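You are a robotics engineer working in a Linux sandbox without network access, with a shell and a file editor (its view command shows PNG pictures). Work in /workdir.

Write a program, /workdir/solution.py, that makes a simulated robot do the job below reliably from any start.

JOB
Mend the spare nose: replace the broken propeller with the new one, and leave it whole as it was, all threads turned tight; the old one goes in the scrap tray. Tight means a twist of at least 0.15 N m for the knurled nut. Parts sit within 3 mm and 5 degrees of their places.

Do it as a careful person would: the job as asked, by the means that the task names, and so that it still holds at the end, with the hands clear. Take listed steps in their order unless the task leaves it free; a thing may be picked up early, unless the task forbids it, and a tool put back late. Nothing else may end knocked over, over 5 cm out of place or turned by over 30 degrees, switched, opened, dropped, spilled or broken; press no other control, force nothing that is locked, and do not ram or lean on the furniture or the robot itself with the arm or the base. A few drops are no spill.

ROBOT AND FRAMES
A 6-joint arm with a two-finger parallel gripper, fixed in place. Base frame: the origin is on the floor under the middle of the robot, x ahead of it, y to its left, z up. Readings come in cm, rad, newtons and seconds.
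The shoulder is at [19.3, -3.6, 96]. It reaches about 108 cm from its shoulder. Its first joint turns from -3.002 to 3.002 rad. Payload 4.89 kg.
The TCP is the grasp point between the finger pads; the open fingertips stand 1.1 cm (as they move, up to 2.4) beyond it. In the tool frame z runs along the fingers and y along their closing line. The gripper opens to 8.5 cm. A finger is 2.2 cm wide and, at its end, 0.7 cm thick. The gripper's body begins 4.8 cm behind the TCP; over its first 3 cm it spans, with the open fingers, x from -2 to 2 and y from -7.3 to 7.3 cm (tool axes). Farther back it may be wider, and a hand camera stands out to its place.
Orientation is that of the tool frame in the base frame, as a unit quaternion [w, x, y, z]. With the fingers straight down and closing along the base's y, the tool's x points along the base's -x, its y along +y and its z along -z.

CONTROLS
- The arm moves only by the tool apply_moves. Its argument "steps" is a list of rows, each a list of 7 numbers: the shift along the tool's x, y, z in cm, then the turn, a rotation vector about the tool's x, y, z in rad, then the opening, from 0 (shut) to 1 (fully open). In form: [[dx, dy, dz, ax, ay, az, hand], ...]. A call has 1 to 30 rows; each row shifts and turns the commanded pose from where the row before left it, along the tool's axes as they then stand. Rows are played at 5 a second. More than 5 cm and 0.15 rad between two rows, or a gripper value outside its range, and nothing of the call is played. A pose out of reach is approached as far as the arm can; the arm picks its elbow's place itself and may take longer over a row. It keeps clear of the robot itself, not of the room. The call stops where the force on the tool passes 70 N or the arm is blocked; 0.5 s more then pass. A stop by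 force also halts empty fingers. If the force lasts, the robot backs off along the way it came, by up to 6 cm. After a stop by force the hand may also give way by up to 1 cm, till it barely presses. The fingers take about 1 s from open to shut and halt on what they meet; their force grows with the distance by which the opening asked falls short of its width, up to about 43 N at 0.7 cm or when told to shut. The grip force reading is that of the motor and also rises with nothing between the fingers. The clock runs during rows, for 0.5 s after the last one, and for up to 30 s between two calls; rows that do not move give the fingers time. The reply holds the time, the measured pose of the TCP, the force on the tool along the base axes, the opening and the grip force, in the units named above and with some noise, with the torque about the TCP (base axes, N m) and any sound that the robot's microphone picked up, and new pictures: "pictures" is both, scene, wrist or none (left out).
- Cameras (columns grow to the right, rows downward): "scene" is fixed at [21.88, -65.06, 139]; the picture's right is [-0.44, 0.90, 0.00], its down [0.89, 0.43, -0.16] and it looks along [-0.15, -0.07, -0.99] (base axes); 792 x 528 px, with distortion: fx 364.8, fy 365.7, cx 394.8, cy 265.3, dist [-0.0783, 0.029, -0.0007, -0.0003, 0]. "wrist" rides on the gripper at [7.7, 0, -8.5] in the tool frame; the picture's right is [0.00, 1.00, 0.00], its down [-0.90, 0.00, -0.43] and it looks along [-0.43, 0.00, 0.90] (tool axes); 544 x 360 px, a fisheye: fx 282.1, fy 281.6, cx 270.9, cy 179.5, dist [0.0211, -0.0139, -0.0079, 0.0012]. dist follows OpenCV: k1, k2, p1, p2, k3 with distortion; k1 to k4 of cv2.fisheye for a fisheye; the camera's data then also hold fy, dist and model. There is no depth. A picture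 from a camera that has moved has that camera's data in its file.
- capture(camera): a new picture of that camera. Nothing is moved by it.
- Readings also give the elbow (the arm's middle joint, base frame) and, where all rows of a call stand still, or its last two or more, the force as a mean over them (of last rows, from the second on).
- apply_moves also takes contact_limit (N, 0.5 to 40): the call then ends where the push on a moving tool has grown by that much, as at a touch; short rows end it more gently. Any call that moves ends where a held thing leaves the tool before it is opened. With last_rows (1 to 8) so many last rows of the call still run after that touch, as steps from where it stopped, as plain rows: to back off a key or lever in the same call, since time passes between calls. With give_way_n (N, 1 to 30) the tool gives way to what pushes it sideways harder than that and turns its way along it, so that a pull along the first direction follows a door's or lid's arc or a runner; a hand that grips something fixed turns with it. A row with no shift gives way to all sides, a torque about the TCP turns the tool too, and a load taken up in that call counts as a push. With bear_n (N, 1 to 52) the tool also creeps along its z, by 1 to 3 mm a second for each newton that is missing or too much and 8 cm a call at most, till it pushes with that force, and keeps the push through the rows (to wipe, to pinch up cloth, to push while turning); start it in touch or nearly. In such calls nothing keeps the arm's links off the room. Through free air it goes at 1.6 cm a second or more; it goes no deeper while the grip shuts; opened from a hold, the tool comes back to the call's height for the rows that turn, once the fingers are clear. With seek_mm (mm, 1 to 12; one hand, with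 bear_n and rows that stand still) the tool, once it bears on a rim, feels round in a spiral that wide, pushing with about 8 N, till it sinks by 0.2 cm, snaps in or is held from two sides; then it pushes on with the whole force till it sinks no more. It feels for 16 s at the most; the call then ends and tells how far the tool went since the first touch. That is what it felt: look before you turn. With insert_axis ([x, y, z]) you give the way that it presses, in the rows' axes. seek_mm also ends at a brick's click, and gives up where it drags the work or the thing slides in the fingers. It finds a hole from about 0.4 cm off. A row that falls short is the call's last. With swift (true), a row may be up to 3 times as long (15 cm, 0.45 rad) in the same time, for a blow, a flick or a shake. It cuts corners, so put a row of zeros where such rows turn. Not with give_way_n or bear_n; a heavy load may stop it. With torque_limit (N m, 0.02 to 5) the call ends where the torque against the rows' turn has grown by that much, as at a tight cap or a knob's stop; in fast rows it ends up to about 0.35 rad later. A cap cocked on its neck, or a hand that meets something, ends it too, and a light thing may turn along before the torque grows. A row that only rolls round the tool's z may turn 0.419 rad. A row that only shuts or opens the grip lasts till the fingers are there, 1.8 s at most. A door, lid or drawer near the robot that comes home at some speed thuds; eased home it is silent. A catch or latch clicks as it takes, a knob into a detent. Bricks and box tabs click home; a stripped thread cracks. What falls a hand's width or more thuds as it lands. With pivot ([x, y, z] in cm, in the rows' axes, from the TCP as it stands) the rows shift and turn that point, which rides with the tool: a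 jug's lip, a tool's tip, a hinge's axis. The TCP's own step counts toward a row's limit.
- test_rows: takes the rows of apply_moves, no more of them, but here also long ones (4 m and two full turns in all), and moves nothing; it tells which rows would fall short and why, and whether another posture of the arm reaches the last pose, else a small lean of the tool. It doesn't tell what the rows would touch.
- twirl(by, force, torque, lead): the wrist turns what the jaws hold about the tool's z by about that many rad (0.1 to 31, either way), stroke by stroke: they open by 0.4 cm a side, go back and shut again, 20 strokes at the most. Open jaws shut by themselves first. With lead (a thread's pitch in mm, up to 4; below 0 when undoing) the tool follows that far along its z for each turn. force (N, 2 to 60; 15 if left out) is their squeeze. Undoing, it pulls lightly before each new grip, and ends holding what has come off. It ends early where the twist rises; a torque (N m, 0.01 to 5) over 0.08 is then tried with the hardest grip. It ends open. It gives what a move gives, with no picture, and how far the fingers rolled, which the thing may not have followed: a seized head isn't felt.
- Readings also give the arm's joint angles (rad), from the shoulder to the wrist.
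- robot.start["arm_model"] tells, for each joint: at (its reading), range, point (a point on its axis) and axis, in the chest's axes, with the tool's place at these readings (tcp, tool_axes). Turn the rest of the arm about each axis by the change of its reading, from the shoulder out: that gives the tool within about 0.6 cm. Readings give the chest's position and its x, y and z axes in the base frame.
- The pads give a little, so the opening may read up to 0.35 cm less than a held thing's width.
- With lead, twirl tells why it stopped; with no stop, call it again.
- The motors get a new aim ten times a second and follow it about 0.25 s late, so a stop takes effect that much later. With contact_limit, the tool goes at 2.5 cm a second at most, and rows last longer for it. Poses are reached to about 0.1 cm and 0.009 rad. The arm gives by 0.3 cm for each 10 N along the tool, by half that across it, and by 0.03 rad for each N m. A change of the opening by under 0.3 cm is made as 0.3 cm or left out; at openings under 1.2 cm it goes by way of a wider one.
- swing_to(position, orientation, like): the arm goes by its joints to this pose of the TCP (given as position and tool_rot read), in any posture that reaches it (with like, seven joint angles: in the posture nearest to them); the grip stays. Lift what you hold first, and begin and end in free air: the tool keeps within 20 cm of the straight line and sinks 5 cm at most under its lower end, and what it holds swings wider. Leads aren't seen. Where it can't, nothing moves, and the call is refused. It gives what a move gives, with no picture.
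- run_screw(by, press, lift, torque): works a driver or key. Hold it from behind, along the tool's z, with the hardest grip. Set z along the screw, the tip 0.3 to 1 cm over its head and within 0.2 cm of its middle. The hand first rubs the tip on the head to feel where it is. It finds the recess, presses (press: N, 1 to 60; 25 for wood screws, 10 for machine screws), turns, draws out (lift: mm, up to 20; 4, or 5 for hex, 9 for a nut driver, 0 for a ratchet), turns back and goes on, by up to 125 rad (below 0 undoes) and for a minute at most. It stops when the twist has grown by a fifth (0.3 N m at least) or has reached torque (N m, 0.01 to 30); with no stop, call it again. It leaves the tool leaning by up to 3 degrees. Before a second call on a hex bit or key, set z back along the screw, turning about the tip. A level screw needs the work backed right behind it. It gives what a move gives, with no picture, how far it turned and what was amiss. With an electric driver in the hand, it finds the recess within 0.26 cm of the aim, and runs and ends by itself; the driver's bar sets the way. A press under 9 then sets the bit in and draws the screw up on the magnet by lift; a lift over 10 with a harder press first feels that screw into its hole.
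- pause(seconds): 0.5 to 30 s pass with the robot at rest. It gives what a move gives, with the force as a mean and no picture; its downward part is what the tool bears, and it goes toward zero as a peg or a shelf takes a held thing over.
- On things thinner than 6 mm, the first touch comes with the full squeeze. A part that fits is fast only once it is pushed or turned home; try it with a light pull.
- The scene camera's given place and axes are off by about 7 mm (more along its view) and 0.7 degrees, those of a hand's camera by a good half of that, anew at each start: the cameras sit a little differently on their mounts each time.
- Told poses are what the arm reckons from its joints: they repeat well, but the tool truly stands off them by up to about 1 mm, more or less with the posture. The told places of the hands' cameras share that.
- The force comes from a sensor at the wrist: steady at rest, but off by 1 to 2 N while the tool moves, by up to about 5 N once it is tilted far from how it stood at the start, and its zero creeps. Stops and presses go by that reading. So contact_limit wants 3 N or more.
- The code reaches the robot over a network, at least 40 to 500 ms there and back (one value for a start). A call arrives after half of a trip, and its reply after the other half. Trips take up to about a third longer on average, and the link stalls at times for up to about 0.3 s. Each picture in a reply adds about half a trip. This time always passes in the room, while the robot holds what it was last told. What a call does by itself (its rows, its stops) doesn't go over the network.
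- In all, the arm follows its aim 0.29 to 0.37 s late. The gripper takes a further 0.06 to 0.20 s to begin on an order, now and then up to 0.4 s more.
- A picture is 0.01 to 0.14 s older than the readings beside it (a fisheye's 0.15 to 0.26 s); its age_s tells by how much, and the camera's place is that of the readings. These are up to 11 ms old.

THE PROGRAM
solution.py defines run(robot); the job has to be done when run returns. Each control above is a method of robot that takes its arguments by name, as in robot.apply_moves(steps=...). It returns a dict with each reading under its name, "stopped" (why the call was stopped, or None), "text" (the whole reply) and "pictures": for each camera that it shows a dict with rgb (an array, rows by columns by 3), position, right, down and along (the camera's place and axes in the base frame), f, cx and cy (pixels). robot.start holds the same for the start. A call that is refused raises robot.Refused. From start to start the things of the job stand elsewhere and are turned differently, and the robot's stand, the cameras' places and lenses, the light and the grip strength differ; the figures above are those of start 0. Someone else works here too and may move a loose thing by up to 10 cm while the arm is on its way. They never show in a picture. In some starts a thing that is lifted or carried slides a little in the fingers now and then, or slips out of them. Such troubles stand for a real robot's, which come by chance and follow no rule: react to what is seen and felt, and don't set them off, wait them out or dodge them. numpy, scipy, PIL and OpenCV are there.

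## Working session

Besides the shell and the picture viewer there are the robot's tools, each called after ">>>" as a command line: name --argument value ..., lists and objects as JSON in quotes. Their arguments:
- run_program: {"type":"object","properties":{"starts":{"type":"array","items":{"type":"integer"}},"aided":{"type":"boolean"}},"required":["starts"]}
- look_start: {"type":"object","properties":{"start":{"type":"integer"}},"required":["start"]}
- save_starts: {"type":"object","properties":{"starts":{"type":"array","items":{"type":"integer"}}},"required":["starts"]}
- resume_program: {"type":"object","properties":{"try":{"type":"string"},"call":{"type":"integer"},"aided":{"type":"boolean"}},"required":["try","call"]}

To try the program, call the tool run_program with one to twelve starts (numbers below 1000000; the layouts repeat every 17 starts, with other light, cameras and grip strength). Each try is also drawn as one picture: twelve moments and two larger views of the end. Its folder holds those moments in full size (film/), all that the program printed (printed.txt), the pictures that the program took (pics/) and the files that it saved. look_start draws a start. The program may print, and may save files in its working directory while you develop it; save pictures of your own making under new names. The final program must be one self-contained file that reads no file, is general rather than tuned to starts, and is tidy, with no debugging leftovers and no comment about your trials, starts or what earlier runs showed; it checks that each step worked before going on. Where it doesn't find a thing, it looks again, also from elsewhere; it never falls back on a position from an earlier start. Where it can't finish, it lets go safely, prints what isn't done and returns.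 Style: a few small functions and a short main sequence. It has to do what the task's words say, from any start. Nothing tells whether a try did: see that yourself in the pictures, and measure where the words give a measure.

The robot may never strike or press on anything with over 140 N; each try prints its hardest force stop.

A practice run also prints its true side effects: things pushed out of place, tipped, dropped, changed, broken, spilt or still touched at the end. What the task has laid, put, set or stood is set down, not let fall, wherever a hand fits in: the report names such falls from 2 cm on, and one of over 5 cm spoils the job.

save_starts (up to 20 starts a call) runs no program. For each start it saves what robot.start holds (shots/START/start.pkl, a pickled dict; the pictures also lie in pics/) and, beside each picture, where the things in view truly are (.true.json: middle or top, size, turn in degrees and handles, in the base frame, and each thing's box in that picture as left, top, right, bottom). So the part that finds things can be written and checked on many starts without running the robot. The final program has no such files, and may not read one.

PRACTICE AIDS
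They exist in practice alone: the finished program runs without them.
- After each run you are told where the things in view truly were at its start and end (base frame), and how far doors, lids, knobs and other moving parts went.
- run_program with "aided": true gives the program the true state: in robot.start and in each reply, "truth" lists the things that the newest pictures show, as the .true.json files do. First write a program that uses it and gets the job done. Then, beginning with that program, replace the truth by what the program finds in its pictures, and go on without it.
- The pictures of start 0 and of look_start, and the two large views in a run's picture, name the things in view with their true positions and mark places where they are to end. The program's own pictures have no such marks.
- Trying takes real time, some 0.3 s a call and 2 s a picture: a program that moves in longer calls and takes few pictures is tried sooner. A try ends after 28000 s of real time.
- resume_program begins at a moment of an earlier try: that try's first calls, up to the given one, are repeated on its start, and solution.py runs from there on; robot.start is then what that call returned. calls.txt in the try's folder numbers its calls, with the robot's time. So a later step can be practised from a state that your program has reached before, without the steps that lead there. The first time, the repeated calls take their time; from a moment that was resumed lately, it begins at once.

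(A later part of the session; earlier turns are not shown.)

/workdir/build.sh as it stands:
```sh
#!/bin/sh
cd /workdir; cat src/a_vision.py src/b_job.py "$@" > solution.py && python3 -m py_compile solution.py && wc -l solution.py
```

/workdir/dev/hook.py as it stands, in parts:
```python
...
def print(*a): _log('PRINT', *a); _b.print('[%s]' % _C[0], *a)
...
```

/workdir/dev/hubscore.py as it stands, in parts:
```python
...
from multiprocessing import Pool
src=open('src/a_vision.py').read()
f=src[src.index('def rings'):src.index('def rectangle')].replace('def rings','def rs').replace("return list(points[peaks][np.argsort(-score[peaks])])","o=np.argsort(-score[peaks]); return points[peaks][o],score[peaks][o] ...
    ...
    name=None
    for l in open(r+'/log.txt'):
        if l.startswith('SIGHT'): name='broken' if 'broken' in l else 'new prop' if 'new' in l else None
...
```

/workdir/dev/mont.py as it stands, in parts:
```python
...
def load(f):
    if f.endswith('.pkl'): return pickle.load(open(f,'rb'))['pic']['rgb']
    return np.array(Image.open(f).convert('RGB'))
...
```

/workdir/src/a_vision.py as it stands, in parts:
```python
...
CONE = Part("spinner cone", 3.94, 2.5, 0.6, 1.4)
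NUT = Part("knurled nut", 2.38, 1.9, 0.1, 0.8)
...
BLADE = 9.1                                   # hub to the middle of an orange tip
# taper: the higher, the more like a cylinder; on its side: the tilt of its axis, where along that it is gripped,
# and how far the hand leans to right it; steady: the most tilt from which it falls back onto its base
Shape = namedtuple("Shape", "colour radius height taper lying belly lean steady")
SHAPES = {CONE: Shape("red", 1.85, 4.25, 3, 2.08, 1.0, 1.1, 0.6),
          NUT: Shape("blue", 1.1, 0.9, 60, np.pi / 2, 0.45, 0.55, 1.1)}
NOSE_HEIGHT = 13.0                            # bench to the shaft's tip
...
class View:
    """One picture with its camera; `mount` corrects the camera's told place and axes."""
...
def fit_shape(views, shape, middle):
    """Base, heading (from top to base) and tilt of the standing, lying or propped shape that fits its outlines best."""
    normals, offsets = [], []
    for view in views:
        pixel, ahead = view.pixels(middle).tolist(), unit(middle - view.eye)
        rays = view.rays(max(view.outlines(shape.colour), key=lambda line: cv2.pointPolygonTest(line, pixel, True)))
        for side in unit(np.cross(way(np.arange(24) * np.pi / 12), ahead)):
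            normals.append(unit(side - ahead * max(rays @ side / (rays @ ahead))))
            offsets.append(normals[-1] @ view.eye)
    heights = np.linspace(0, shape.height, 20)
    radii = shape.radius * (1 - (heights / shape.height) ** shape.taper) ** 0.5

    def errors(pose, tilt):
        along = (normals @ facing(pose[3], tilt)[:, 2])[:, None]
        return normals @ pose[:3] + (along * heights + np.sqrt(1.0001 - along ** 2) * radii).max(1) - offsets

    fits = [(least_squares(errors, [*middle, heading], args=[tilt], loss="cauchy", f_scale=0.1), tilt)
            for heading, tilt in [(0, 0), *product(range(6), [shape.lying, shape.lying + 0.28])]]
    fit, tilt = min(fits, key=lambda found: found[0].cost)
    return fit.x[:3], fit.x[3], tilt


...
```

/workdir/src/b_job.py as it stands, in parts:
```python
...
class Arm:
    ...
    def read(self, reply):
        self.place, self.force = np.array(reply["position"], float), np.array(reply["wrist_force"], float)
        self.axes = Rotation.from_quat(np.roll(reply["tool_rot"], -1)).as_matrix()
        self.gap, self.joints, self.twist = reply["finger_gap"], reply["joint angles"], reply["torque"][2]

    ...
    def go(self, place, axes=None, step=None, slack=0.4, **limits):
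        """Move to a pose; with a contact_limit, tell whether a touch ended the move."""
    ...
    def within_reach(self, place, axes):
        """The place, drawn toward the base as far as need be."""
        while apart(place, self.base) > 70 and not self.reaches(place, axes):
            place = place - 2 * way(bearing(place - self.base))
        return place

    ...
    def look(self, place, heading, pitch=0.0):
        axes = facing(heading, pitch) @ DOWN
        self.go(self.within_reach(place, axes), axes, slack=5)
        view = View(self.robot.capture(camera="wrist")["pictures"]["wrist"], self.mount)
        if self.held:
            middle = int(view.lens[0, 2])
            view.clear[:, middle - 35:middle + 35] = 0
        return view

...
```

>>> run_program --starts '[319,323,327,328,329,330]' --aided true

```text
start 319: the program ran to its end; ended at 631 s after 405 calls; force stops 0; side effects: none; picture: runs/060_start319/film.png
truly, at the start (base frame, cm): new propeller middle [24.0, -60.7, 76.5], turned -45.0 degrees; spinner cone middle [16.9, -74.9, 86.8], turned -135.0 degrees; broken propeller middle [15.9, -75.8, 83.9], turned -135.0 degrees; scrap tray top [-2.5, -84.4, 74.4], turned -139.0 degrees
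truly, at the end (base frame, cm): new propeller middle [24.0, -60.7, 76.5], turned -45.0 degrees; knurled nut middle [16.9, -74.9, 85.6], turned -135.0 degrees; spinner cone middle [-9.5, -68.6, 75.7], turned -79.0 degrees; broken propeller middle [15.9, -75.8, 83.9], turned -135.0 degrees; scrap tray top [-2.5, -84.4, 74.4], turned -139.0 degrees; red tape gun middle [33.7, -51.5, 76.9], turned -43.0 degrees; scrap tray middle [-2.5, -84.4, 75.3], turned -139.0 degrees
truly, parts that move: brown carton right top flap turns from 90 (shut) to 0 (open) degrees: -0 at the start, -0 to -0 on the way, -0 at the end; brown carton right wall turns from 90 (shut) to 0 (open) degrees: 2 at the start, 2 to 2 on the way, 2 at the end; brown carton right bottom flap turns from 90 (shut) to 0 (open) degrees: -0 at the start, -0 to -0 on the way, -0 at the end; brown carton back wall turns from 90 (shut) to 0 (open) degrees: 178 at the start, 178 to 178 on the way, 178 at the end; brown carton back top flap turns from 90 (shut) to 0 (open) degrees: 0 at the start, 0 to 0 on the way, 0 at the end; brown carton back bottom flap turns from 90 (shut) to 0 (open) degrees: 0 at the start, 0 to 0 on the way, 0 at the end
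[51] DROPPED spinner cone u -9.3 v 2.4 z [72.6, 78.7] tilt 119 yaw 77.0
[117] spinner cone: it slipped out of the fingers
[143]    recovered in 92 u -14.5 v -6.3 z [74.8, 79.3] tilt 0 yaw -141.0
[162] DROPPED spinner cone u -23.2 v -14.2 z [72.2, 79.2] tilt 119 yaw -79.0
[176] spinner cone: the arm did not get there
[191] spinner cone: the arm did not get there
[206] spinner cone: the arm did not get there
[221] spinner cone: the arm did not get there
[236] spinner cone: the arm did not get there
[251] spinner cone: the arm did not get there
[266] spinner cone: the arm did not get there
[281] spinner cone: the arm did not get there
[296] spinner cone: the arm did not get there
[311] spinner cone: the arm did not get there
[326] spinner cone: the arm did not get there
[341] spinner cone: the arm did not get there
[356] spinner cone: the arm did not get there
[371] spinner cone: the arm did not get there
[386] spinner cone: the arm did not get there
[401] spinner cone: the arm did not get there
[402] FAILED gave up on the spinner cone

start 323: the program ran to its end; ended at 1267 s after 757 calls; force stops 0; side effects: none; picture: runs/060_start323/film.png
truly, at the start (base frame, cm): new propeller middle [27.5, -64.3, 76.5], turned -45.0 degrees; spinner cone middle [20.4, -78.4, 86.8], turned -135.0 degrees; broken propeller middle [19.5, -79.4, 83.9], turned -135.0 degrees; scrap tray top [0.9, -84.6, 74.4], turned -109.0 degrees; red tape gun middle [37.2, -55.1, 76.9], turned -43.0 degrees; brown carton right wall middle [48.7, -39.6, 74.4], turned to 2.0 degrees (shut 90.0, open 0.0); brown carton back wall middle [50.7, -37.6, 75.0], turned to 178.0 degrees (shut 90.0, open 0.0); brown carton back bottom flap middle [45.1, -32.0, 75.0],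 turned to 0.0 degrees (shut 90.0, open 0.0); brown carton right top flap middle [54.0, -44.9, 74.4], turned to -0.0 degrees (shut 90.0, open 0.0); brown carton back top flap middle [56.3, -43.2, 75.0], turned to 0.0 degrees (shut 90.0, open 0.0)
truly, at the end (base frame, cm): new propeller middle [27.5, -64.3, 76.5], turned -45.0 degrees; knurled nut middle [20.4, -78.4, 85.6], turned -135.0 degrees; spinner cone middle [8.8, -79.6, 75.7], turned 102.0 degrees; broken propeller middle [19.5, -79.4, 83.9], turned -135.0 degrees; scrap tray top [0.9, -84.6, 74.4], turned -109.0 degrees; red tape gun middle [37.2, -55.1, 76.9], turned -43.0 degrees; scrap tray middle [0.9, -84.6, 75.3], turned -109.0 degrees
truly, parts that move: brown carton right wall turns from 90 (shut) to 0 (open) degrees: 2 at the start, 2 to 2 on the way, 2 at the end; brown carton back wall turns from 90 (shut) to 0 (open) degrees: 178 at the start, 178 to 178 on the way, 178 at the end; brown carton back bottom flap turns from 90 (shut) to 0 (open) degrees: 0 at the start, 0 to 0 on the way, 0 at the end; brown carton right top flap turns from 90 (shut) to 0 (open) degrees: -0 at the start, -0 to -0 on the way, -0 at the end; brown carton back top flap turns from 90 (shut) to 0 (open) degrees: 0 at the start, 0 to 0 on the way, 0 at the end; brown carton right bottom flap turns from 90 (shut) to 0 (open) degrees: -0 at the start, -0 to -0 on the way, -0 at the end
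[52] DROPPED spinner cone u -4.2 v 8.4 z [72.1, 79.2] tilt 119 yaw 79.0
[73] spinner cone: something is in the way of the hand
[108] spinner cone: something is in the way of the fingers
[218]    recovered in 166 u -14.5 v -6.2 z [74.8, 79.3] tilt 0 yaw -79.0
[243] DROPPED spinner cone u -9.0 v 4.4 z [72.1, 79.3] tilt 119 yaw 97.0
[258] spinner cone: something is in the way of the fingers
[398]    recovered in 155 u -14.5 v -6.2 z [74.8, 79.3] tilt 0 yaw -28.0
[423] DROPPED spinner cone u -7.4 v -9.1 z [72.2, 79.2] tilt 119 yaw 102.0
[443] spinner cone: something is in the way of the fingers
[463] spinner cone: the fingers cannot get behind it
[484] spinner cone: something is in the way of the fingers
[504] spinner cone: the fingers cannot get behind it
[525] spinner cone: something is in the way of the fingers
[545] spinner cone: the fingers cannot get behind it
[566] spinner cone: something is in the way of the fingers
[586] spinner cone: the fingers cannot get behind it
[607] spinner cone: something is in the way of the fingers
[627] spinner cone: the fingers cannot get behind it
[648] spinner cone: something is in the way of the fingers
[668] spinner cone: the fingers cannot get behind it
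[689] spinner cone: something is in the way of the fingers
[709] spinner cone: the fingers cannot get behind it
[730] spinner cone: something is in the way of the fingers
[750] spinner cone: the fingers cannot get behind it
[754] FAILED gave up on the spinner cone

start 327: the program ran to its end; ended at 666 s after 299 calls; force stops 0; side effects: none; picture: runs/060_start327/film.png
truly, at the start (base frame, cm): new propeller middle [59.9, -31.0, 76.5], turned 0.0 degrees; spinner cone middle [64.9, -46.0, 86.8], turned -90.0 degrees; broken propeller middle [64.9, -47.3, 83.9], turned -90.0 degrees; scrap tray top [62.8, -68.8, 74.4], turned -97.0 degrees
truly, at the end (base frame, cm): new propeller middle [59.9, -31.0, 76.5], turned 0.0 degrees; knurled nut middle [64.9, -46.0, 85.6], turned -90.0 degrees; spinner cone middle [47.4, -49.0, 76.5], turned -82.0 degrees; broken propeller middle [64.9, -47.3, 83.9], turned -90.0 degrees; scrap tray top [62.8, -68.8, 74.4], turned -97.0 degrees; red tape gun middle [60.3, -17.6, 76.9], turned 2.0 degrees; propeller leaflet middle [89.2, -39.0, 87.3], turned -96.0 degrees
truly, parts that move: brown carton right wall turns from 90 (shut) to 0 (open) degrees: 2 at the start, 2 to 2 on the way, 2 at the end; brown carton right top flap turns from 90 (shut) to 0 (open) degrees: -0 at the start, -0 to -0 on the way, -0 at the end; brown carton right bottom flap turns from 90 (shut) to 0 (open) degrees: -0 at the start, -0 to -0 on the way, -0 at the end; brown carton back wall turns from 90 (shut) to 0 (open) degrees: 178 at the start, 178 to 178 on the way, 178 at the end; brown carton back top flap turns from 90 (shut) to 0 (open) degrees: 0 at the start, 0 to 0 on the way, 0 at the end; brown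 carton back bottom flap turns from 90 (shut) to 0 (open) degrees: 0 at the start, 0 to 0 on the way, 0 at the end
[48] DROPPED spinner cone u -17.7 v -3.1 z [74.0, 78.9] tilt 77 yaw -88.0
[68] spinner cone: the fingers did not get hold of it
[83] spinner cone: the fingers did not get hold of it
[98] spinner cone: the fingers did not get hold of it
[113] spinner cone: the fingers did not get hold of it
[128] spinner cone: the fingers did not get hold of it
[143] spinner cone: the fingers did not get hold of it
[158] spinner cone: the fingers did not get hold of it
[173] spinner cone: the fingers did not get hold of it
[188] spinner cone: the fingers did not get hold of it
[203] spinner cone: the fingers did not get hold of it
[218] spinner cone: the fingers did not get hold of it
[233] spinner cone: the fingers did not get hold of it
[248] spinner cone: the fingers did not get hold of it
[263] spinner cone: the fingers did not get hold of it
[278] spinner cone: the fingers did not get hold of it
[293] spinner cone: the fingers did not get hold of it
[296] FAILED gave up on the spinner cone

start 328: the program ran to its end; ended at 443 s after 234 calls; force stops 0; side effects: none; picture: runs/060_start328/film.png
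truly, at the start (base frame, cm): new propeller middle [31.0, -53.7, 76.5], turned -45.0 degrees; spinner cone middle [24.0, -67.8, 86.8], turned -135.0 degrees; broken propeller middle [23.0, -68.8, 83.9], turned -135.0 degrees; scrap tray top [6.9, -82.3, 74.4], turned -107.0 degrees
truly, at the end (base frame, cm): new propeller middle [31.0, -53.7, 76.5], turned -45.0 degrees; knurled nut middle [24.0, -67.8, 85.6], turned -135.0 degrees; spinner cone middle [-4.0, -61.3, 76.3], turned -122.0 degrees; broken propeller middle [23.0, -68.8, 83.9], turned -135.0 degrees; scrap tray top [6.9, -82.3, 74.4], turned -107.0 degrees; red tape gun middle [40.8, -44.4, 76.9], turned -43.0 degrees; propeller leaflet middle [39.7, -86.8, 87.3], turned -138.0 degrees
truly, parts that move: brown carton right top flap turns from 90 (shut) to 0 (open) degrees: -0 at the start, -0 to -0 on the way, -0 at the end; brown carton right wall turns from 90 (shut) to 0 (open) degrees: 2 at the start, 2 to 2 on the way, 2 at the end; brown carton right bottom flap turns from 90 (shut) to 0 (open) degrees: -0 at the start, -0 to -0 on the way, -0 at the end; brown carton back wall turns from 90 (shut) to 0 (open) degrees: 178 at the start, 178 to 178 on the way, 178 at the end; brown carton back bottom flap turns from 90 (shut) to 0 (open) degrees: 0 at the start, 0 to 0 on the way, 0 at the end; brown carton back top flap turns from 90 (shut) to 0 (open) degrees: 0 at the start, 0 to 0 on the way, 0 at the end
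[55] DROPPED spinner cone u -24.3 v -15.2 z [74.0, 78.5] tilt 0 yaw -122.0
[65] spinner cone: the arm did not get there
[76] spinner cone: the arm did not get there
[87] spinner cone: the arm did not get there
[98] spinner cone: the arm did not get there
[109] spinner cone: the arm did not get there
[120] spinner cone: the arm did not get there
[131] spinner cone: the arm did not get there
[142] spinner cone: the arm did not get there
[153] spinner cone: the arm did not get there
[164] spinner cone: the arm did not get there
[175] spinner cone: the arm did not get there
[186] spinner cone: the arm did not get there
[197] spinner cone: the arm did not get there
[208] spinner cone: the arm did not get there
[219] spinner cone: the arm did not get there
[230] spinner cone: the arm did not get there
[231] FAILED gave up on the spinner cone

start 329: the program ran to its end; ended at 1190 s after 733 calls; force stops 0; side effects: none; picture: runs/060_start329/film.png
truly, at the start (base frame, cm): new propeller middle [27.5, -71.4, 76.5], turned -45.0 degrees; spinner cone middle [20.4, -85.5, 86.8], turned -135.0 degrees; broken propeller middle [19.5, -86.4, 83.9], turned -135.0 degrees; scrap tray top [12.5, -96.4, 74.4], turned -127.0 degrees
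truly, at the end (base frame, cm): new propeller middle [27.5, -71.4, 76.5], turned -45.0 degrees; knurled nut middle [20.4, -85.5, 85.6], turned -135.0 degrees; spinner cone middle [6.2, -85.2, 75.7], turned 54.0 degrees; broken propeller middle [19.5, -86.5, 83.9], turned -132.0 degrees; scrap tray top [12.6, -95.4, 74.4], turned -117.0 degrees; red tape gun middle [37.2, -62.1, 76.9], turned -43.0 degrees; scrap tray middle [12.6, -95.4, 75.3], turned -117.0 degrees
truly, parts that move: brown carton right wall turns from 90 (shut) to 0 (open) degrees: 2 at the start, 2 to 2 on the way, 2 at the end; brown carton right top flap turns from 90 (shut) to 0 (open) degrees: -0 at the start, -0 to -0 on the way, -0 at the end; brown carton right bottom flap turns from 90 (shut) to 0 (open) degrees: -0 at the start, -0 to -0 on the way, -0 at the end; brown carton back wall turns from 90 (shut) to 0 (open) degrees: 178 at the start, 178 to 178 on the way, 178 at the end; brown carton back top flap turns from 90 (shut) to 0 (open) degrees: 0 at the start, 0 to 0 on the way, 0 at the end; brown carton back bottom flap turns from 90 (shut) to 0 (open) degrees: 0 at the start, 0 to 0 on the way, 0 at the end
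[59] DROPPED spinner cone u -9.5 v -3.3 z [72.7, 78.7] tilt 119 yaw -139.0
[189]    recovered in 130 u -14.5 v -6.3 z [74.8, 79.3] tilt 0 yaw -115.0
[214] DROPPED spinner cone u -9.9 v -2.2 z [72.1, 79.3] tilt 124 yaw -12.0
[344]    recovered in 130 u -14.5 v -6.2 z [74.8, 79.3] tilt 0 yaw 126.0
[369] DROPPED spinner cone u -9.5 v -8.7 z [72.3, 79.1] tilt 119 yaw 103.0
[389] spinner cone: the fingers did not get hold of it
[429] spinner cone: the fingers did not get hold of it
[450] spinner cone: the fingers did not get hold of it
[471] spinner cone: something is in the way of the fingers
[492] spinner cone: the fingers did not get hold of it
[513] spinner cone: the fingers did not get hold of it
[539] spinner cone: the fingers did not get hold of it
[560] spinner cone: the fingers did not get hold of it
[586] spinner cone: the fingers did not get hold of it
[607] spinner cone: the fingers did not get hold of it
[633] spinner cone: the fingers did not get hold of it
[654] spinner cone: the fingers did not get hold of it
[679] spinner cone: the fingers did not get hold of it
[700] spinner cone: the fingers did not get hold of it
[725] spinner cone: the fingers did not get hold of it
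[729] FAILED gave up on the spinner cone

start 330: the program ran to its end; ended at 249 s after 110 calls; force stops 0; side effects: prop spinner on the floor; picture: runs/060_start330/film.png
truly, at the start (base frame, cm): new propeller middle [54.9, -26.0, 76.5], turned 0.0 degrees; spinner cone middle [59.9, -41.0, 86.8], turned -90.0 degrees; broken propeller middle [59.9, -42.3, 83.9], turned -90.0 degrees; scrap tray top [49.5, -59.1, 74.4], turned -87.0 degrees; red tape gun middle [55.3, -12.6, 76.9], turned 2.0 degrees; brown carton right wall middle [52.4, 6.5, 74.4], turned to 2.0 degrees (shut 90.0, open 0.0); brown carton back wall middle [52.4, 9.3, 75.0], turned to 178.0 degrees (shut 90.0, open 0.0); brown carton back top flap middle [60.3, 9.3, 75.0], turned to 0.0 degrees (shut 90.0, open 0.0)
truly, at the end (base frame, cm): new propeller middle [54.9, -26.0, 76.5], turned 0.0 degrees; knurled nut middle [59.9, -41.0, 85.6], turned -90.0 degrees; spinner cone middle [12.9, -59.7, 2.3], turned -65.0 degrees; broken propeller middle [59.9, -42.3, 83.9], turned -90.0 degrees; scrap tray top [49.5, -59.1, 74.4], turned -87.0 degrees; red tape gun middle [55.3, -12.6, 76.9], turned 2.0 degrees; scrap tray middle [49.5, -59.1, 75.3], turned -87.0 degrees
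truly, parts that move: brown carton right wall turns from 90 (shut) to 0 (open) degrees: 2 at the start, 2 to 2 on the way, 2 at the end; brown carton back wall turns from 90 (shut) to 0 (open) degrees: 178 at the start, 178 to 178 on the way, 178 at the end; brown carton back top flap turns from 90 (shut) to 0 (open) degrees: 0 at the start, 0 to 0 on the way, 0 at the end; brown carton right top flap turns from 90 (shut) to 0 (open) degrees: -0 at the start, -0 to -0 on the way, -0 at the end; brown carton right bottom flap turns from 90 (shut) to 0 (open) degrees: -0 at the start, -0 to -0 on the way, -0 at the end; brown carton back bottom flap turns from 90 (shut) to 0 (open) degrees: 0 at the start, 0 to 0 on the way, 0 at the end; brown carton front bottom flap turns from 90 (shut) to 0 (open) degrees: 0 at the start, 0 to 0 on the way, 0 at the end; brown carton left bottom flap turns from 90 (shut) to 0 (open) degrees: 0 at the start, 0 to 0 on the way, 0 at the end
[39] DROPPED spinner cone u -0.0 v -0.1 z [84.7, 89.2] tilt 0 yaw -90.0
[66]    recovered in 27 u -14.4 v -6.3 z [74.8, 79.3] tilt 0 yaw -90.0
[83] DROPPED spinner cone u -47.0 v -18.9 z [0.0, 4.5] tilt 0 yaw -65.0
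[107] FAILED the spinner cone is nowhere to be seen
```

```bash
cd /workdir; for r in 0[2-5][0-9] 060; do :; done; for d in runs/033_* runs/034_* runs/045_* runs/047_* runs/055_* runs/02[5-9]_* runs/03[0-2]_*; do [ -f $d/log.txt ] && grep -H -B2 "PRINT.*\(slipped\|slid\)" $d/log.txt | grep -v "^--" | sed 's/runs\///; s/\/log.txt//' | cut -c1-190 | grep -v "LOWER\|FIT\|PARK"; done | head -90; ls -d runs/033_* runs/034_* runs/045_* runs/047_* runs/055_* runs/02[5-9]_* runs/03[0-2]_* | wc -l
```

```text
033_start107-  #148 apply 488.2 [31.1, -53.84, 91.2] [-0.2, -0.5, -0.1] 0.0 1.87 q7 -0.6 
033_start107-  #150 apply 490.3 [28.51, -60.19, 91.19] [-0.4, -0.3, 0.2] 0.01 0.0 q7 0.1  heard: thud stopped in row 6: the held thing left the tool; the commanded pose is now the measured o
033_start107:PRINT new propeller: it slipped out of the fingers
033_start110-  #247 apply 858.7 [50.4, -52.14, 81.69] [-1.2, 1.1, -0.3] -0.06 3.99 q7 0.5 
033_start110-  #248 apply 860.5 [50.36, -52.21, 91.2] [-0.2, 0.9, -0.4] -0.04 0.45 q7 0.5  heard: thud stopped in row 6: the held thing left the tool; the commanded pose is now the measured 
033_start110:PRINT spinner cone: it slipped out of the fingers
033_start110-  #290 apply 974.0 [50.69, -50.04, 82.32] [-0.4, 1.1, -2.0] -0.07 3.99 q7 0.6 
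033_start110-  #291 apply 975.8 [50.72, -49.94, 90.04] [-1.4, 0.8, -0.4] -0.04 0.0 q7 0.6  stopped in row 5: the held thing left the tool; the commanded pose is now the measured one
033_start110:PRINT spinner cone: it slipped out of the fingers
033_start110-  #314 apply 1037.7 [41.71, -58.16, 91.3] [-0.6, -0.5, -0.5] -0.05 3.93 q7 1.3 
033_start110-  #315 apply 1040.2 [50.38, -50.78, 91.23] [-0.8, 0.3, 0.1] -0.03 0.39 q7 0.5  heard: thud stopped in row 8: the held thing left the tool; the commanded pose is now the measured
033_start110:PRINT spinner cone: it slipped out of the fingers
033_start110-  #340 apply 1102.9 [52.38, -37.85, 91.17] [-0.2, 1.0, 0.5] -0.03 0.0 q7 -2.3  heard: thud stopped in row 6: the held thing left the tool; the commanded pose is now the measured
033_start110:PRINT spinner cone: it slipped out of the fingers
034_start116-  #166 apply 485.9 [27.52, -64.2, 91.3] [-0.3, -0.1, -0.4] 0.02 1.87 q7 -0.7 
034_start116-  #168 apply 488.4 [24.18, -71.86, 91.31] [-0.8, 0.2, -0.1] 0.0 0.0 q7 0.1  stopped in row 7: the held thing left the tool; the commanded pose is now the measured one
034_start116:PRINT new propeller: it slipped out of the fingers
034_start120-  #98 apply 371.8 [12.65, -58.72, 84.48] [0.2, 0.4, 0.2] 0.01 2.08 q7 0.7 {'contact_limit': 10}
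034_start120-  #99 apply 373.7 [12.67, -58.72, 81.63] [-0.2, 0.0, 0.2] 0.0 0.0 q7 0.7 {'contact_limit': 5} stopped in row 6: the held thing left the tool; the commanded pose is now the measu
034_start120:PRINT washer: it slipped out of the fingers
034_start123-  #96 apply 361.4 [64.85, -46.03, 91.2] [-0.6, 0.0, -0.2] 0.0 2.08 q7 0.7 
034_start123-  #97 apply 363.9 [50.31, -47.62, 91.22] [-0.3, -0.3, -0.1] 0.0 0.0 q7 0.5  heard: thud stopped in row 9: the held thing left the tool; the commanded pose is now the measured on
034_start123:PRINT washer: it slipped out of the fingers
045_start149-  #245 apply 890.3 [10.44, -72.41, 90.3] [0.1, -0.8, -0.5] 0.0 0.0 q7 0.6  heard: thud stopped in row 5: the held thing left the tool; the commanded pose is now the measured one
045_start149:PRINT spinner cone: it slipped out of the fingers
045_start261-  #117 apply 366.7 [20.53, -85.47, 91.22] [0.6, 0.7, -0.1] -0.01 2.08 q7 0.8 
045_start261-  #119 apply 369.1 [9.23, -76.23, 91.16] [0.6, 0.6, 0.3] 0.0 0.0 q7 0.6  heard: thud stopped in row 9: the held thing left the tool; the commanded pose is now the measured one
045_start261:PRINT washer: it slipped out of the fingers
047_start303-  #86 apply 351.2 [12.63, -65.91, 91.13] [0.5, -0.4, 0.5] 0.0 2.36 q7 0.7 
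047_start303-  #87 apply 353.8 [12.74, -65.99, 86.47] [0.3, 0.1, 0.3] 0.02 0.0 q7 0.7 {'contact_limit': 10} heard: thud stopped in row 10: the held thing left the tool; the commanded pose is
047_start303:PRINT knurled nut: it slipped out of the fingers
047_start303-  #280 apply 772.6 [12.85, -66.05, 91.15] [-0.9, -0.3, -0.4] -0.02 2.36 q7 0.7 
047_start303-  #282 apply 774.5 [14.73, -69.64, 91.19] [-1.5, -0.5, 0.8] 0.0 0.0 q7 0.2  heard: thud stopped in row 4: the held thing left the tool; the commanded pose is now the measured on
047_start303:PRINT knurled nut: it slipped out of the fingers
055_start317-  #54 apply 79.9 [24.03, -81.88, 92.77] [0.3, 0.0, -0.5] -0.03 4.0 q7 0.8 
055_start317-  #56 apply 82.4 [9.46, -76.0, 92.73] [0.4, -0.5, 0.2] -0.04 0.0 q7 0.7  heard: thud stopped in row 10: the held thing left the tool; the commanded pose is now the measured one
055_start317:PRINT spinner cone: it slipped out of the fingers
025_start108-  #177 apply 465.9 [12.56, -73.07, 92.94] [1.3, -0.1, -0.3] 0.0 2.41 q7 0.7 
025_start108-  #179 apply 468.2 [12.57, -73.13, 88.98] [1.5, -0.4, 0.3] 0.0 0.0 q7 0.7 {'contact_limit': 5} heard: thud stopped in row 9: the held thing left the tool; the commanded pose is 
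025_start108:PRINT knurled nut: it slipped out of the fingers
026_start107-  #77 apply 340.2 [16.12, -55.37, 93.0] [-0.1, -0.4, 0.4] 0.01 2.35 q7 0.7 
026_start107-  #78 apply 344.6 [16.13, -55.35, 84.71] [-0.3, -0.3, 0.4] 0.02 0.0 q7 0.7 {'contact_limit': 5} stopped in row 18: the held thing left the tool; the commanded pose is now the me
026_start107:PRINT knurled nut: it slipped out of the fingers
026_start107-  #131 apply 481.2 [15.52, -55.36, 77.59] [-1.2, -0.2, -0.1] 0.02 2.4 q7 -1.8 
026_start107-  #132 apply 483.4 [14.24, -55.23, 80.25] [-1.3, 0.3, 0.5] -0.01 0.0 q7 -1.8  stopped in row 8: the held thing left the tool; the commanded pose is now the measured one
026_start107:PRINT FAILED it slipped out of the fingers
026_start108-  #110 apply 350.6 [20.43, -85.59, 93.0] [0.8, -0.7, -0.6] 0.0 2.07 q7 0.8 
026_start108-  #112 apply 353.2 [9.08, -76.44, 93.05] [0.7, -0.7, 0.3] 0.0 0.0 q7 0.7  heard: thud stopped in row 9: the held thing left the tool; the commanded pose is now the measured one
026_start108:PRINT washer: it slipped out of the fingers
027_start113-  #89 apply 309.4 [23.98, -81.95, 92.91] [0.0, 0.3, -0.4] -0.01 2.35 q7 -2.6 
027_start113-  #91 apply 315.0 [16.47, -70.1, 92.96] [-0.1, -0.4, 0.0] -0.01 0.0 q7 0.6  heard: thud stopped in row 24: the held thing left the tool; the commanded pose is now the measured o
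027_start113:PRINT knurled nut: it slipped out of the fingers
029_start106-  #335 apply 1037.4 [54.93, -43.52, 80.44] [-0.1, 0.4, -0.4] -0.01 0.0 q7 -0.9  stopped in row 10: the held thing left the tool; the commanded pose is now the measured one
029_start106:PRINT knurled nut: it slipped out of the fingers
029_start109-  #63 apply 324.7 [59.98, -40.83, 91.23] [0.3, 0.2, 0.1] -0.01 2.38 q7 -2.7 
029_start109-  #64 apply 329.6 [48.43, -38.39, 91.19] [1.2, 0.4, 0.0] -0.01 0.0 q7 -0.1  heard: thud stopped in row 20: the held thing left the tool; the commanded pose is now the measured o
029_start109:PRINT knurled nut: it slipped out of the fingers
029_start109-  #168 apply 607.4 [48.02, -34.27, 77.58] [1.4, 1.4, -0.9] -0.16 2.5 q7 -1.0 
029_start109-  #169 apply 609.0 [47.29, -34.24, 78.97] [1.6, 1.6, -1.5] -0.15 0.0 q7 -1.0  stopped in row 5: the held thing left the tool; the commanded pose is now the measured one
029_start109:PRINT knurled nut: it slipped out of the fingers
029_start109-  #704 apply 2045.1 [46.61, -37.86, 91.26] [-0.5, -0.2, 0.2] -0.03 2.38 q7 -1.3 
029_start109-  #705 apply 2048.9 [45.49, -37.42, 91.27] [-0.1, 0.3, 1.1] -0.02 0.0 q7 0.6  stopped in row 15: the held thing left the tool; the commanded pose is now the measured one
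029_start109:PRINT knurled nut: it slipped out of the fingers
032_start110-  test would fall short: row 4 (row 4: joint 3 at its end (1 is at the shoulder); short by 1.4 cm and 0.209 rad; no c
032_start110-  #224 apply 610.0 [64.86, -59.94, 94.65] [-0.4, 1.0, -0.2] -0.05 0.0 q7 -0.6  heard: thud stopped in row 6: the held thing left the tool; the commanded pose is now the measured
032_start110:PRINT broken propeller: it slipped out of the fingers
87
```

```bash
cd /workdir; grep -n -m2 -B14 "PRINT spinner cone: the fingers did not" runs/060_start327/log.txt | tail -n 15 | cut -c1-150; grep -n -m1 -B5 "PRINT spinner cone: the arm did not" runs/060_start328/log.txt | cut -c1-250; ls dev
```

```text
89-    truth [47.3, -49.0, 76.5] [74.0, 78.9] -88.0 77
90-PUSH_CLEAR spinner cone 
91- -> push_clear False
92-FIT_SHAPE ['red' '1.85' '4.25' '3' '2.08' '1.0' '1.1' '0.6'] [ 46.78 -48.9   76.81] 
93- -> fit_shape (array([ 45.48, -49.13,  78.05]), np.float64(3.2542173137170742), 2.08)
94-BEST_STANCE spinner cone {'liked': 0.45}
95- -> best_stance (np.float64(6.395809967306867), 0.25)
96-GRASP spinner cone [ 46.34 -49.03  76.16] [6.4  0.25] 
97-  #78 apply 144.2 [46.77, -48.76, 92.86] [0.4, 0.7, 0.2] 0.01 5.45 q7 1.5 
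98-  #79 apply 149.2 [44.55, -49.27, 92.84] [0.3, 0.2, -0.2] 0.03 5.45 q7 -1.2 
99-  #80 apply 152.9 [44.57, -49.28, 86.44] [-0.4, 0.8, 0.4] -0.01 5.45 q7 -1.3 {'contact_limit': 10}
100-  #81 apply 156.4 [45.93, -49.08, 80.67] [-0.6, 0.8, 0.3] 0.01 5.45 q7 -1.3 {'contact_limit': 5}
101-  #82 apply 159.6 [46.37, -49.08, 79.2] [-1.2, 0.2, 0.3] 0.0 5.45 q7 -1.3 {'contact_limit': 4}
102-  #83 apply 161.8 [46.36, -49.08, 79.21] [-1.1, 0.3, 0.4] 0.0 3.6 q7 -1.3 
103:PRINT spinner cone: the fingers did not get hold of it
69-SIGHT spinner cone [ -3.52 -60.94  74.53] 
70-  #62 apply 119.8 [-0.33, -61.0, 94.4] [0.0, 0.2, 0.2] -0.01 8.52 q7 -1.5  out of reach, approached as far as the arm can: row 8 (row 8: the arm would meet the robot's body; short by 3.6 cm and 0.087 rad)
71-  pic 21
72-  #64 apply 121.7 [-0.36, -61.01, 94.3] [0.0, 0.5, -0.4] -0.01 8.52 q7 -1.4  out of reach, approached as far as the arm can: row 2 (row 2: the arm would meet the robot's body; short by 0.2 cm and 0.14 rad)
73-  #65 apply 122.8 [-0.36, -61.01, 94.3] [-0.1, 0.5, -0.4] -0.01 8.52 q7 -1.4  out of reach, approached as far as the arm can: row 1 (row 1: the arm would meet the robot's body; short by 0.2 cm and 0.14 rad)
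74:PRINT spinner cone: the arm did not get there
a_vision_v24.py
a_vision_v55.py
aid1.py
aid2.py
aid2_last.py
b_job_v24.py
b_job_v55.py
base.py
cam.py
cradle.py
drops.py
e1.py
e10.py
e11.py
e2.py
e3.py
e4.py
e5.py
e6.py
e7.py
e8.py
e9.py
edgepics.py
hook.py
hubscore.py
m0.npy
mont.py
mounts.pkl
nutedge.py
nutfit.py
plan_cone.py
plan_edge.py
plan_near.py
plan_prop.py
plan_small.py
plan_start.py
plan_start2.py
propsee.py
ringscore.py
stat.py
t.py
```

```bash
cd /workdir; python3 - <<'E'
p='src/a_vision.py'; s=open(p).read()
s=s.replace('''# taper: the higher, the more like a cylinder; on its side: the tilt of its axis, where along that it is gripped,
# and how far the hand leans to right it; steady: the most tilt from which it falls back onto its base
Shape = namedtuple("Shape", "colour radius height taper lying belly lean steady")
SHAPES = {CONE: Shape("red", 1.85, 4.25, 3, 2.08, 1.0, 1.1, 0.6),
          NUT: Shape("blue", 1.1, 0.9, 60, np.pi / 2, 0.45, 0.55, 1.1)}''','''# taper: the higher, the more like a cylinder; on its side: the tilts its axis may have, where along that it is
# gripped, and how far the hand leans to right it; steady: the most tilt from which it falls back onto its base
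Shape = namedtuple("Shape", "colour radius height taper tilts belly lean steady")
SHAPES = {CONE: Shape("red", 1.85, 4.25, 3, (1.35, 2.08, 2.36), 1.0, 1.1, 0.6),
          NUT: Shape("blue", 1.1, 0.9, 60, (np.pi / 2,), 0.45, 0.55, 1.1)}''')
s=s.replace("*product(range(6), [shape.lying, shape.lying + 0.28])]]","*product(range(6), shape.tilts)]]")
open(p,'w').write(s)
p='src/b_job.py'; s=open(p).read()
s=s.replace("self.go(self.within_reach(place, axes), axes, slack=5)","self.go(self.within_reach(place, axes), axes, slack=np.inf)")
open(p,'w').write(s)
E
cat > /tmp/fs.py <<'E'
import re,glob,pickle,collections
exec(open('/workdir/src/a_vision.py').read())
from multiprocessing import Pool
jobs=[];seen=set()
for d in sorted(glob.glob('runs/05[6-9]_*')+glob.glob('runs/060_*')):
    pics=[]
    for l in open(d+'/log.txt'):
        if l.startswith('  pic'): pics.append(int(l.split()[1]))
        if l.startswith('    truth'): tr=l
        if l.startswith("FIT_SHAPE ['red'") and (d,tr) not in seen:
            seen.add((d,tr)); jobs.append((d,pics[-2:],np.array(l.split('[')[-1].split(']')[0].split(),float),tr))
def f(j):
    d,pics,mid,tr=j
    vs=[]
    for k in pics:
        p=pickle.load(open(f'{d}/{k:03d}.pkl','rb')); vs.append(View(p['pic'],p['mount']))
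    b,h,t=fit_shape(vs,SHAPES[CONE],mid)
    return int(tr.split()[-1]), round(np.degrees(t)), d
with Pool(8) as P: r=P.map(f,jobs)
c=collections.Counter((round(a/8)*8,b) for a,b,d in r); print(sorted(c.items()))
E
python3 /tmp/fs.py
```

```text
[((0, 0), 79), ((16, 0), 1), ((24, 0), 5), ((80, 77), 11), ((96, 119), 1), ((104, 119), 2), ((120, 119), 174), ((120, 135), 8), ((128, 135), 2)]
```

```bash
cd /workdir; ./build.sh dev/hook.py; awk 'length>120' src/*.py
```

```text
1064 solution.py
```

>>> run_program --starts '[331,332,333,334,335,336,337,338,339,340,341,342]' --aided true

```text
start 331: the program crashed; ended at 357 s after 89 calls; force stops 0; side effects: none; picture: runs/061_start331/film.png
truly, at the start (base frame, cm): new propeller middle [59.9, -31.0, 76.5], turned 0.0 degrees; spinner cone middle [64.9, -46.0, 86.8], turned -90.0 degrees; broken propeller middle [64.9, -47.4, 83.9], turned -90.0 degrees; scrap tray top [63.7, -67.8, 74.4], turned -89.0 degrees; brown carton back wall middle [57.4, 4.3, 75.0], turned to 178.0 degrees (shut 90.0, open 0.0); brown carton right wall middle [57.4, 1.5, 74.4], turned to 2.0 degrees (shut 90.0, open 0.0); red tape gun middle [60.3, -17.6, 76.9], turned 2.0 degrees; brown carton back bottom flap middle [49.5, 4.3, 75.0], turned to 0.0 degrees (shut 90.0, open 0.0); brown carton right bottom flap middle [49.9, 1.5, 74.4], turned to -0.0 degrees (shut 90.0, open 0.0); brown carton back top flap middle [65.3, 4.3, 75.0], turned to 0.0 degrees (shut 90.0, open 0.0); brown carton front bottom flap middle [49.5, 17.7, 74.2], turned to 0.0 degrees (shut 90.0, open 0.0); brown carton left wall middle [57.4, 20.5, 74.8], turned to 2.0 degrees (shut 90.0, open 0.0); brown carton front top flap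 middle [65.3, 17.7, 74.2], turned to 0.0 degrees (shut 90.0, open 0.0); brown carton left bottom flap middle [49.9, 20.5, 74.8], turned to 0.0 degrees (shut 90.0, open 0.0); brown carton left top flap middle [64.9, 20.5, 74.8], turned to 0.0 degrees (shut 90.0, open 0.0)
truly, at the end (base frame, cm): new propeller middle [59.9, -31.0, 76.5], turned 0.0 degrees; thick washer middle [64.9, -46.0, 84.7], turned -90.0 degrees; knurled nut middle [57.3, -47.3, 75.2], turned 115.0 degrees; spinner cone middle [50.3, -52.2, 77.1], turned -90.0 degrees; broken propeller middle [64.9, -47.4, 83.9], turned -90.0 degrees; scrap tray top [63.7, -67.8, 74.4], turned -89.0 degrees; scrap tray middle [63.7, -67.8, 75.3], turned -89.0 degrees; red tape gun middle [60.3, -17.6, 76.9], turned 2.0 degrees; propeller leaflet middle [97.0, -34.8, 87.3], turned -91.0 degrees
truly, parts that move: brown carton back wall turns from 90 (shut) to 0 (open) degrees: 178 at the start, 178 to 178 on the way, 178 at the end; brown carton right wall turns from 90 (shut) to 0 (open) degrees: 2 at the start, 2 to 2 on the way, 2 at the end; brown carton back bottom flap turns from 90 (shut) to 0 (open) degrees: 0 at the start, 0 to 0 on the way, 0 at the end; brown carton right bottom flap turns from 90 (shut) to 0 (open) degrees: -0 at the start, -0 to -0 on the way, -0 at the end; brown carton back top flap turns from 90 (shut) to 0 (open) degrees: 0 at the start, 0 to 0 on the way, 0 at the end; brown carton front bottom flap turns from 90 (shut) to 0 (open) degrees: 0 at the start, 0 to 0 on the way, 0 at the end; brown carton left wall turns from 90 (shut) to 0 (open) degrees: 2 at the start, 2 to 2 on the way, 2 at the end; brown carton front top flap turns from 90 (shut) to 0 (open) degrees: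 0 at the start, 0 to 0 on the way, 0 at the end
[80] knurled nut: it slipped out of the fingers
Traceback (most recent call last):
AttributeError: 'Shape' object has no attribute 'ndim'

During handling of the above exception, another exception occurred:

Traceback (most recent call last):
  File "solution.py", line 1064, in run
    def run(robot): _run(_Spy(robot))
                    ~~~~^^^^^^^^^^^^^
  File "solution.py", line 1017, in run
    step(job, *arguments)
    ~~~~^^^^^^^^^^^^^^^^^
  File "solution.py", line 859, in move
    if take(job, part, tried) or (arm.held and put in (park, scrap)):
       ~~~~^^^^^^^^^^^^^^^^^^
  File "solution.py", line 828, in take
    if part in SHAPES and seen.views and stand_up(job, part, seen, tried):
                                         ~~~~~~~~^^^^^^^^^^^^^^^^^^^^^^^^
  File "solution.py", line 805, in stand_up
    base, heading, tilt = fit_shape(seen.views, shape, seen.foot + part.mark * UP)
                          ~~~~~~~~~^^^^^^^^^^^^^^^^^^^^^^^^^^^^^^^^^^^^^^^^^^^^^^^
  File "solution.py", line 1051, in g
    _log(name.upper(), *[x.name if isinstance(x, Part) else np.array(x) if isinstance(x, tuple) else getattr(x, '__name__', x) for x in a[1:] if isinstance(x, Part) or not isinstance(x, (list, View, Sighting, product)) and np.ndim(x) < 2], k or '')
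                                                                                                                                                                                                                               ~~~~~~~^^^
ValueError: setting an array element with a sequence. The requested array has an inhomogeneous shape after 1 dimensions. The detected shape was (8,) + inhomogeneous part.

start 332: the program crashed; ended at 551 s after 236 calls; force stops 0; side effects: none; picture: runs/061_start332/film.png
truly, at the start (base frame, cm): new propeller middle [27.5, -71.4, 76.5], turned -45.0 degrees; spinner cone middle [20.4, -85.5, 86.8], turned -135.0 degrees; broken propeller middle [19.5, -86.4, 83.9], turned -135.0 degrees; scrap tray top [1.2, -92.2, 74.4], turned -120.0 degrees
truly, at the end (base frame, cm): new propeller middle [20.4, -85.5, 83.9], turned -136.0 degrees; thick washer middle [20.4, -85.5, 84.7], turned -135.0 degrees; knurled nut middle [12.5, -72.9, 75.3], turned 45.0 degrees; spinner cone middle [5.7, -79.6, 77.1], turned -134.0 degrees; broken propeller middle [0.3, -91.8, 74.9], turned -30.0 degrees; scrap tray top [1.2, -92.2, 74.4], turned -120.0 degrees; scrap tray middle [1.2, -92.2, 75.3], turned -120.0 degrees; red tape gun middle [37.2, -62.1, 76.9], turned -43.0 degrees; propeller leaflet middle [36.4, -106.8, 87.3], turned -151.0 degrees
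truly, parts that move: brown carton right wall turns from 90 (shut) to 0 (open) degrees: 2 at the start, 2 to 2 on the way, 2 at the end; brown carton right top flap turns from 90 (shut) to 0 (open) degrees: -0 at the start, -0 to -0 on the way, -0 at the end; brown carton right bottom flap turns from 90 (shut) to 0 (open) degrees: -0 at the start, -0 to -0 on the way, -0 at the end; brown carton back wall turns from 90 (shut) to 0 (open) degrees: 178 at the start, 178 to 178 on the way, 178 at the end; brown carton back top flap turns from 90 (shut) to 0 (open) degrees: 0 at the start, 0 to 0 on the way, 0 at the end; brown carton back bottom flap turns from 90 (shut) to 0 (open) degrees: 0 at the start, 0 to 0 on the way, 0 at the end
Traceback (most recent call last):
AttributeError: 'Shape' object has no attribute 'ndim'

During handling of the above exception, another exception occurred:

Traceback (most recent call last):
  File "solution.py", line 1064, in run
    def run(robot): _run(_Spy(robot))
                    ~~~~^^^^^^^^^^^^^
  File "solution.py", line 1017, in run
    step(job, *arguments)
    ~~~~^^^^^^^^^^^^^^^^^
  File "solution.py", line 859, in move
    if take(job, part, tried) or (arm.held and put in (park, scrap)):
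       ~~~~^^^^^^^^^^^^^^^^^^
  File "solution.py", line 828, in take
    if part in SHAPES and seen.views and stand_up(job, part, seen, tried):
                                         ~~~~~~~~^^^^^^^^^^^^^^^^^^^^^^^^
  File "solution.py", line 805, in stand_up
    base, heading, tilt = fit_shape(seen.views, shape, seen.foot + part.mark * UP)
                          ~~~~~~~~~^^^^^^^^^^^^^^^^^^^^^^^^^^^^^^^^^^^^^^^^^^^^^^^
  File "solution.py", line 1051, in g
    _log(name.upper(), *[x.name if isinstance(x, Part) else np.array(x) if isinstance(x, tuple) else getattr(x, '__name__', x) for x in a[1:] if isinstance(x, Part) or not isinstance(x, (list, View, Sighting, product)) and np.ndim(x) < 2], k or '')
                                                                                                                                                                                                                               ~~~~~~~^^^
ValueError: setting an array element with a sequence. The requested array has an inhomogeneous shape after 1 dimensions. The detected shape was (8,) + inhomogeneous part.

start 333: the program crashed; ended at 341 s after 90 calls; force stops 0; side effects: none; picture: runs/061_start333/film.png
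truly, at the start (base frame, cm): new propeller middle [34.6, -57.2, 76.5], turned -45.0 degrees; spinner cone middle [27.5, -71.4, 86.8], turned -135.0 degrees; broken propeller middle [26.5, -72.3, 83.9], turned -135.0 degrees; scrap tray top [9.9, -75.3, 74.4], turned -144.0 degrees; red tape gun middle [44.3, -48.0, 76.9], turned -43.0 degrees; scrap tray middle [9.9, -75.3, 75.3], turned -144.0 degrees
truly, at the end (base frame, cm): new propeller middle [34.6, -57.2, 76.5], turned -45.0 degrees; thick washer middle [27.5, -71.4, 84.7], turned -135.0 degrees; knurled nut middle [19.3, -58.8, 75.3], turned 44.0 degrees; spinner cone middle [13.0, -65.4, 77.1], turned -134.0 degrees; broken propeller middle [26.5, -72.3, 83.9], turned -135.0 degrees; scrap tray top [9.9, -75.3, 74.4], turned -144.0 degrees; scrap tray middle [9.9, -75.3, 75.3], turned -144.0 degrees; red tape gun middle [44.3, -48.0, 76.9], turned -43.0 degrees; propeller leaflet middle [49.0, -85.8, 87.3], turned -140.0 degrees
truly, parts that move: brown carton right top flap turns from 90 (shut) to 0 (open) degrees: -0 at the start, -0 to -0 on the way, -0 at the end; brown carton right wall turns from 90 (shut) to 0 (open) degrees: 2 at the start, 2 to 2 on the way, 2 at the end; brown carton right bottom flap turns from 90 (shut) to 0 (open) degrees: -0 at the start, -0 to -0 on the way, -0 at the end; brown carton back wall turns from 90 (shut) to 0 (open) degrees: 178 at the start, 178 to 178 on the way, 178 at the end; brown carton back top flap turns from 90 (shut) to 0 (open) degrees: 0 at the start, 0 to 0 on the way, 0 at the end; brown carton back bottom flap turns from 90 (shut) to 0 (open) degrees: 0 at the start, 0 to 0 on the way, 0 at the end
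[83] knurled nut: it slipped out of the fingers
Traceback (most recent call last):
AttributeError: 'Shape' object has no attribute 'ndim'

During handling of the above exception, another exception occurred:

Traceback (most recent call last):
  File "solution.py", line 1064, in run
    def run(robot): _run(_Spy(robot))
                    ~~~~^^^^^^^^^^^^^
  File "solution.py", line 1017, in run
    step(job, *arguments)
    ~~~~^^^^^^^^^^^^^^^^^
  File "solution.py", line 859, in move
    if take(job, part, tried) or (arm.held and put in (park, scrap)):
       ~~~~^^^^^^^^^^^^^^^^^^
  File "solution.py", line 828, in take
    if part in SHAPES and seen.views and stand_up(job, part, seen, tried):
                                         ~~~~~~~~^^^^^^^^^^^^^^^^^^^^^^^^
  File "solution.py", line 805, in stand_up
    base, heading, tilt = fit_shape(seen.views, shape, seen.foot + part.mark * UP)
                          ~~~~~~~~~^^^^^^^^^^^^^^^^^^^^^^^^^^^^^^^^^^^^^^^^^^^^^^^
  File "solution.py", line 1051, in g
    _log(name.upper(), *[x.name if isinstance(x, Part) else np.array(x) if isinstance(x, tuple) else getattr(x, '__name__', x) for x in a[1:] if isinstance(x, Part) or not isinstance(x, (list, View, Sighting, product)) and np.ndim(x) < 2], k or '')
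                                                                                                                                                                                                                               ~~~~~~~^^^
ValueError: setting an array element with a sequence. The requested array has an inhomogeneous shape after 1 dimensions. The detected shape was (8,) + inhomogeneous part.

start 334: the program crashed; ended at 594 s after 235 calls; force stops 0; side effects: none; picture: runs/061_start334/film.png
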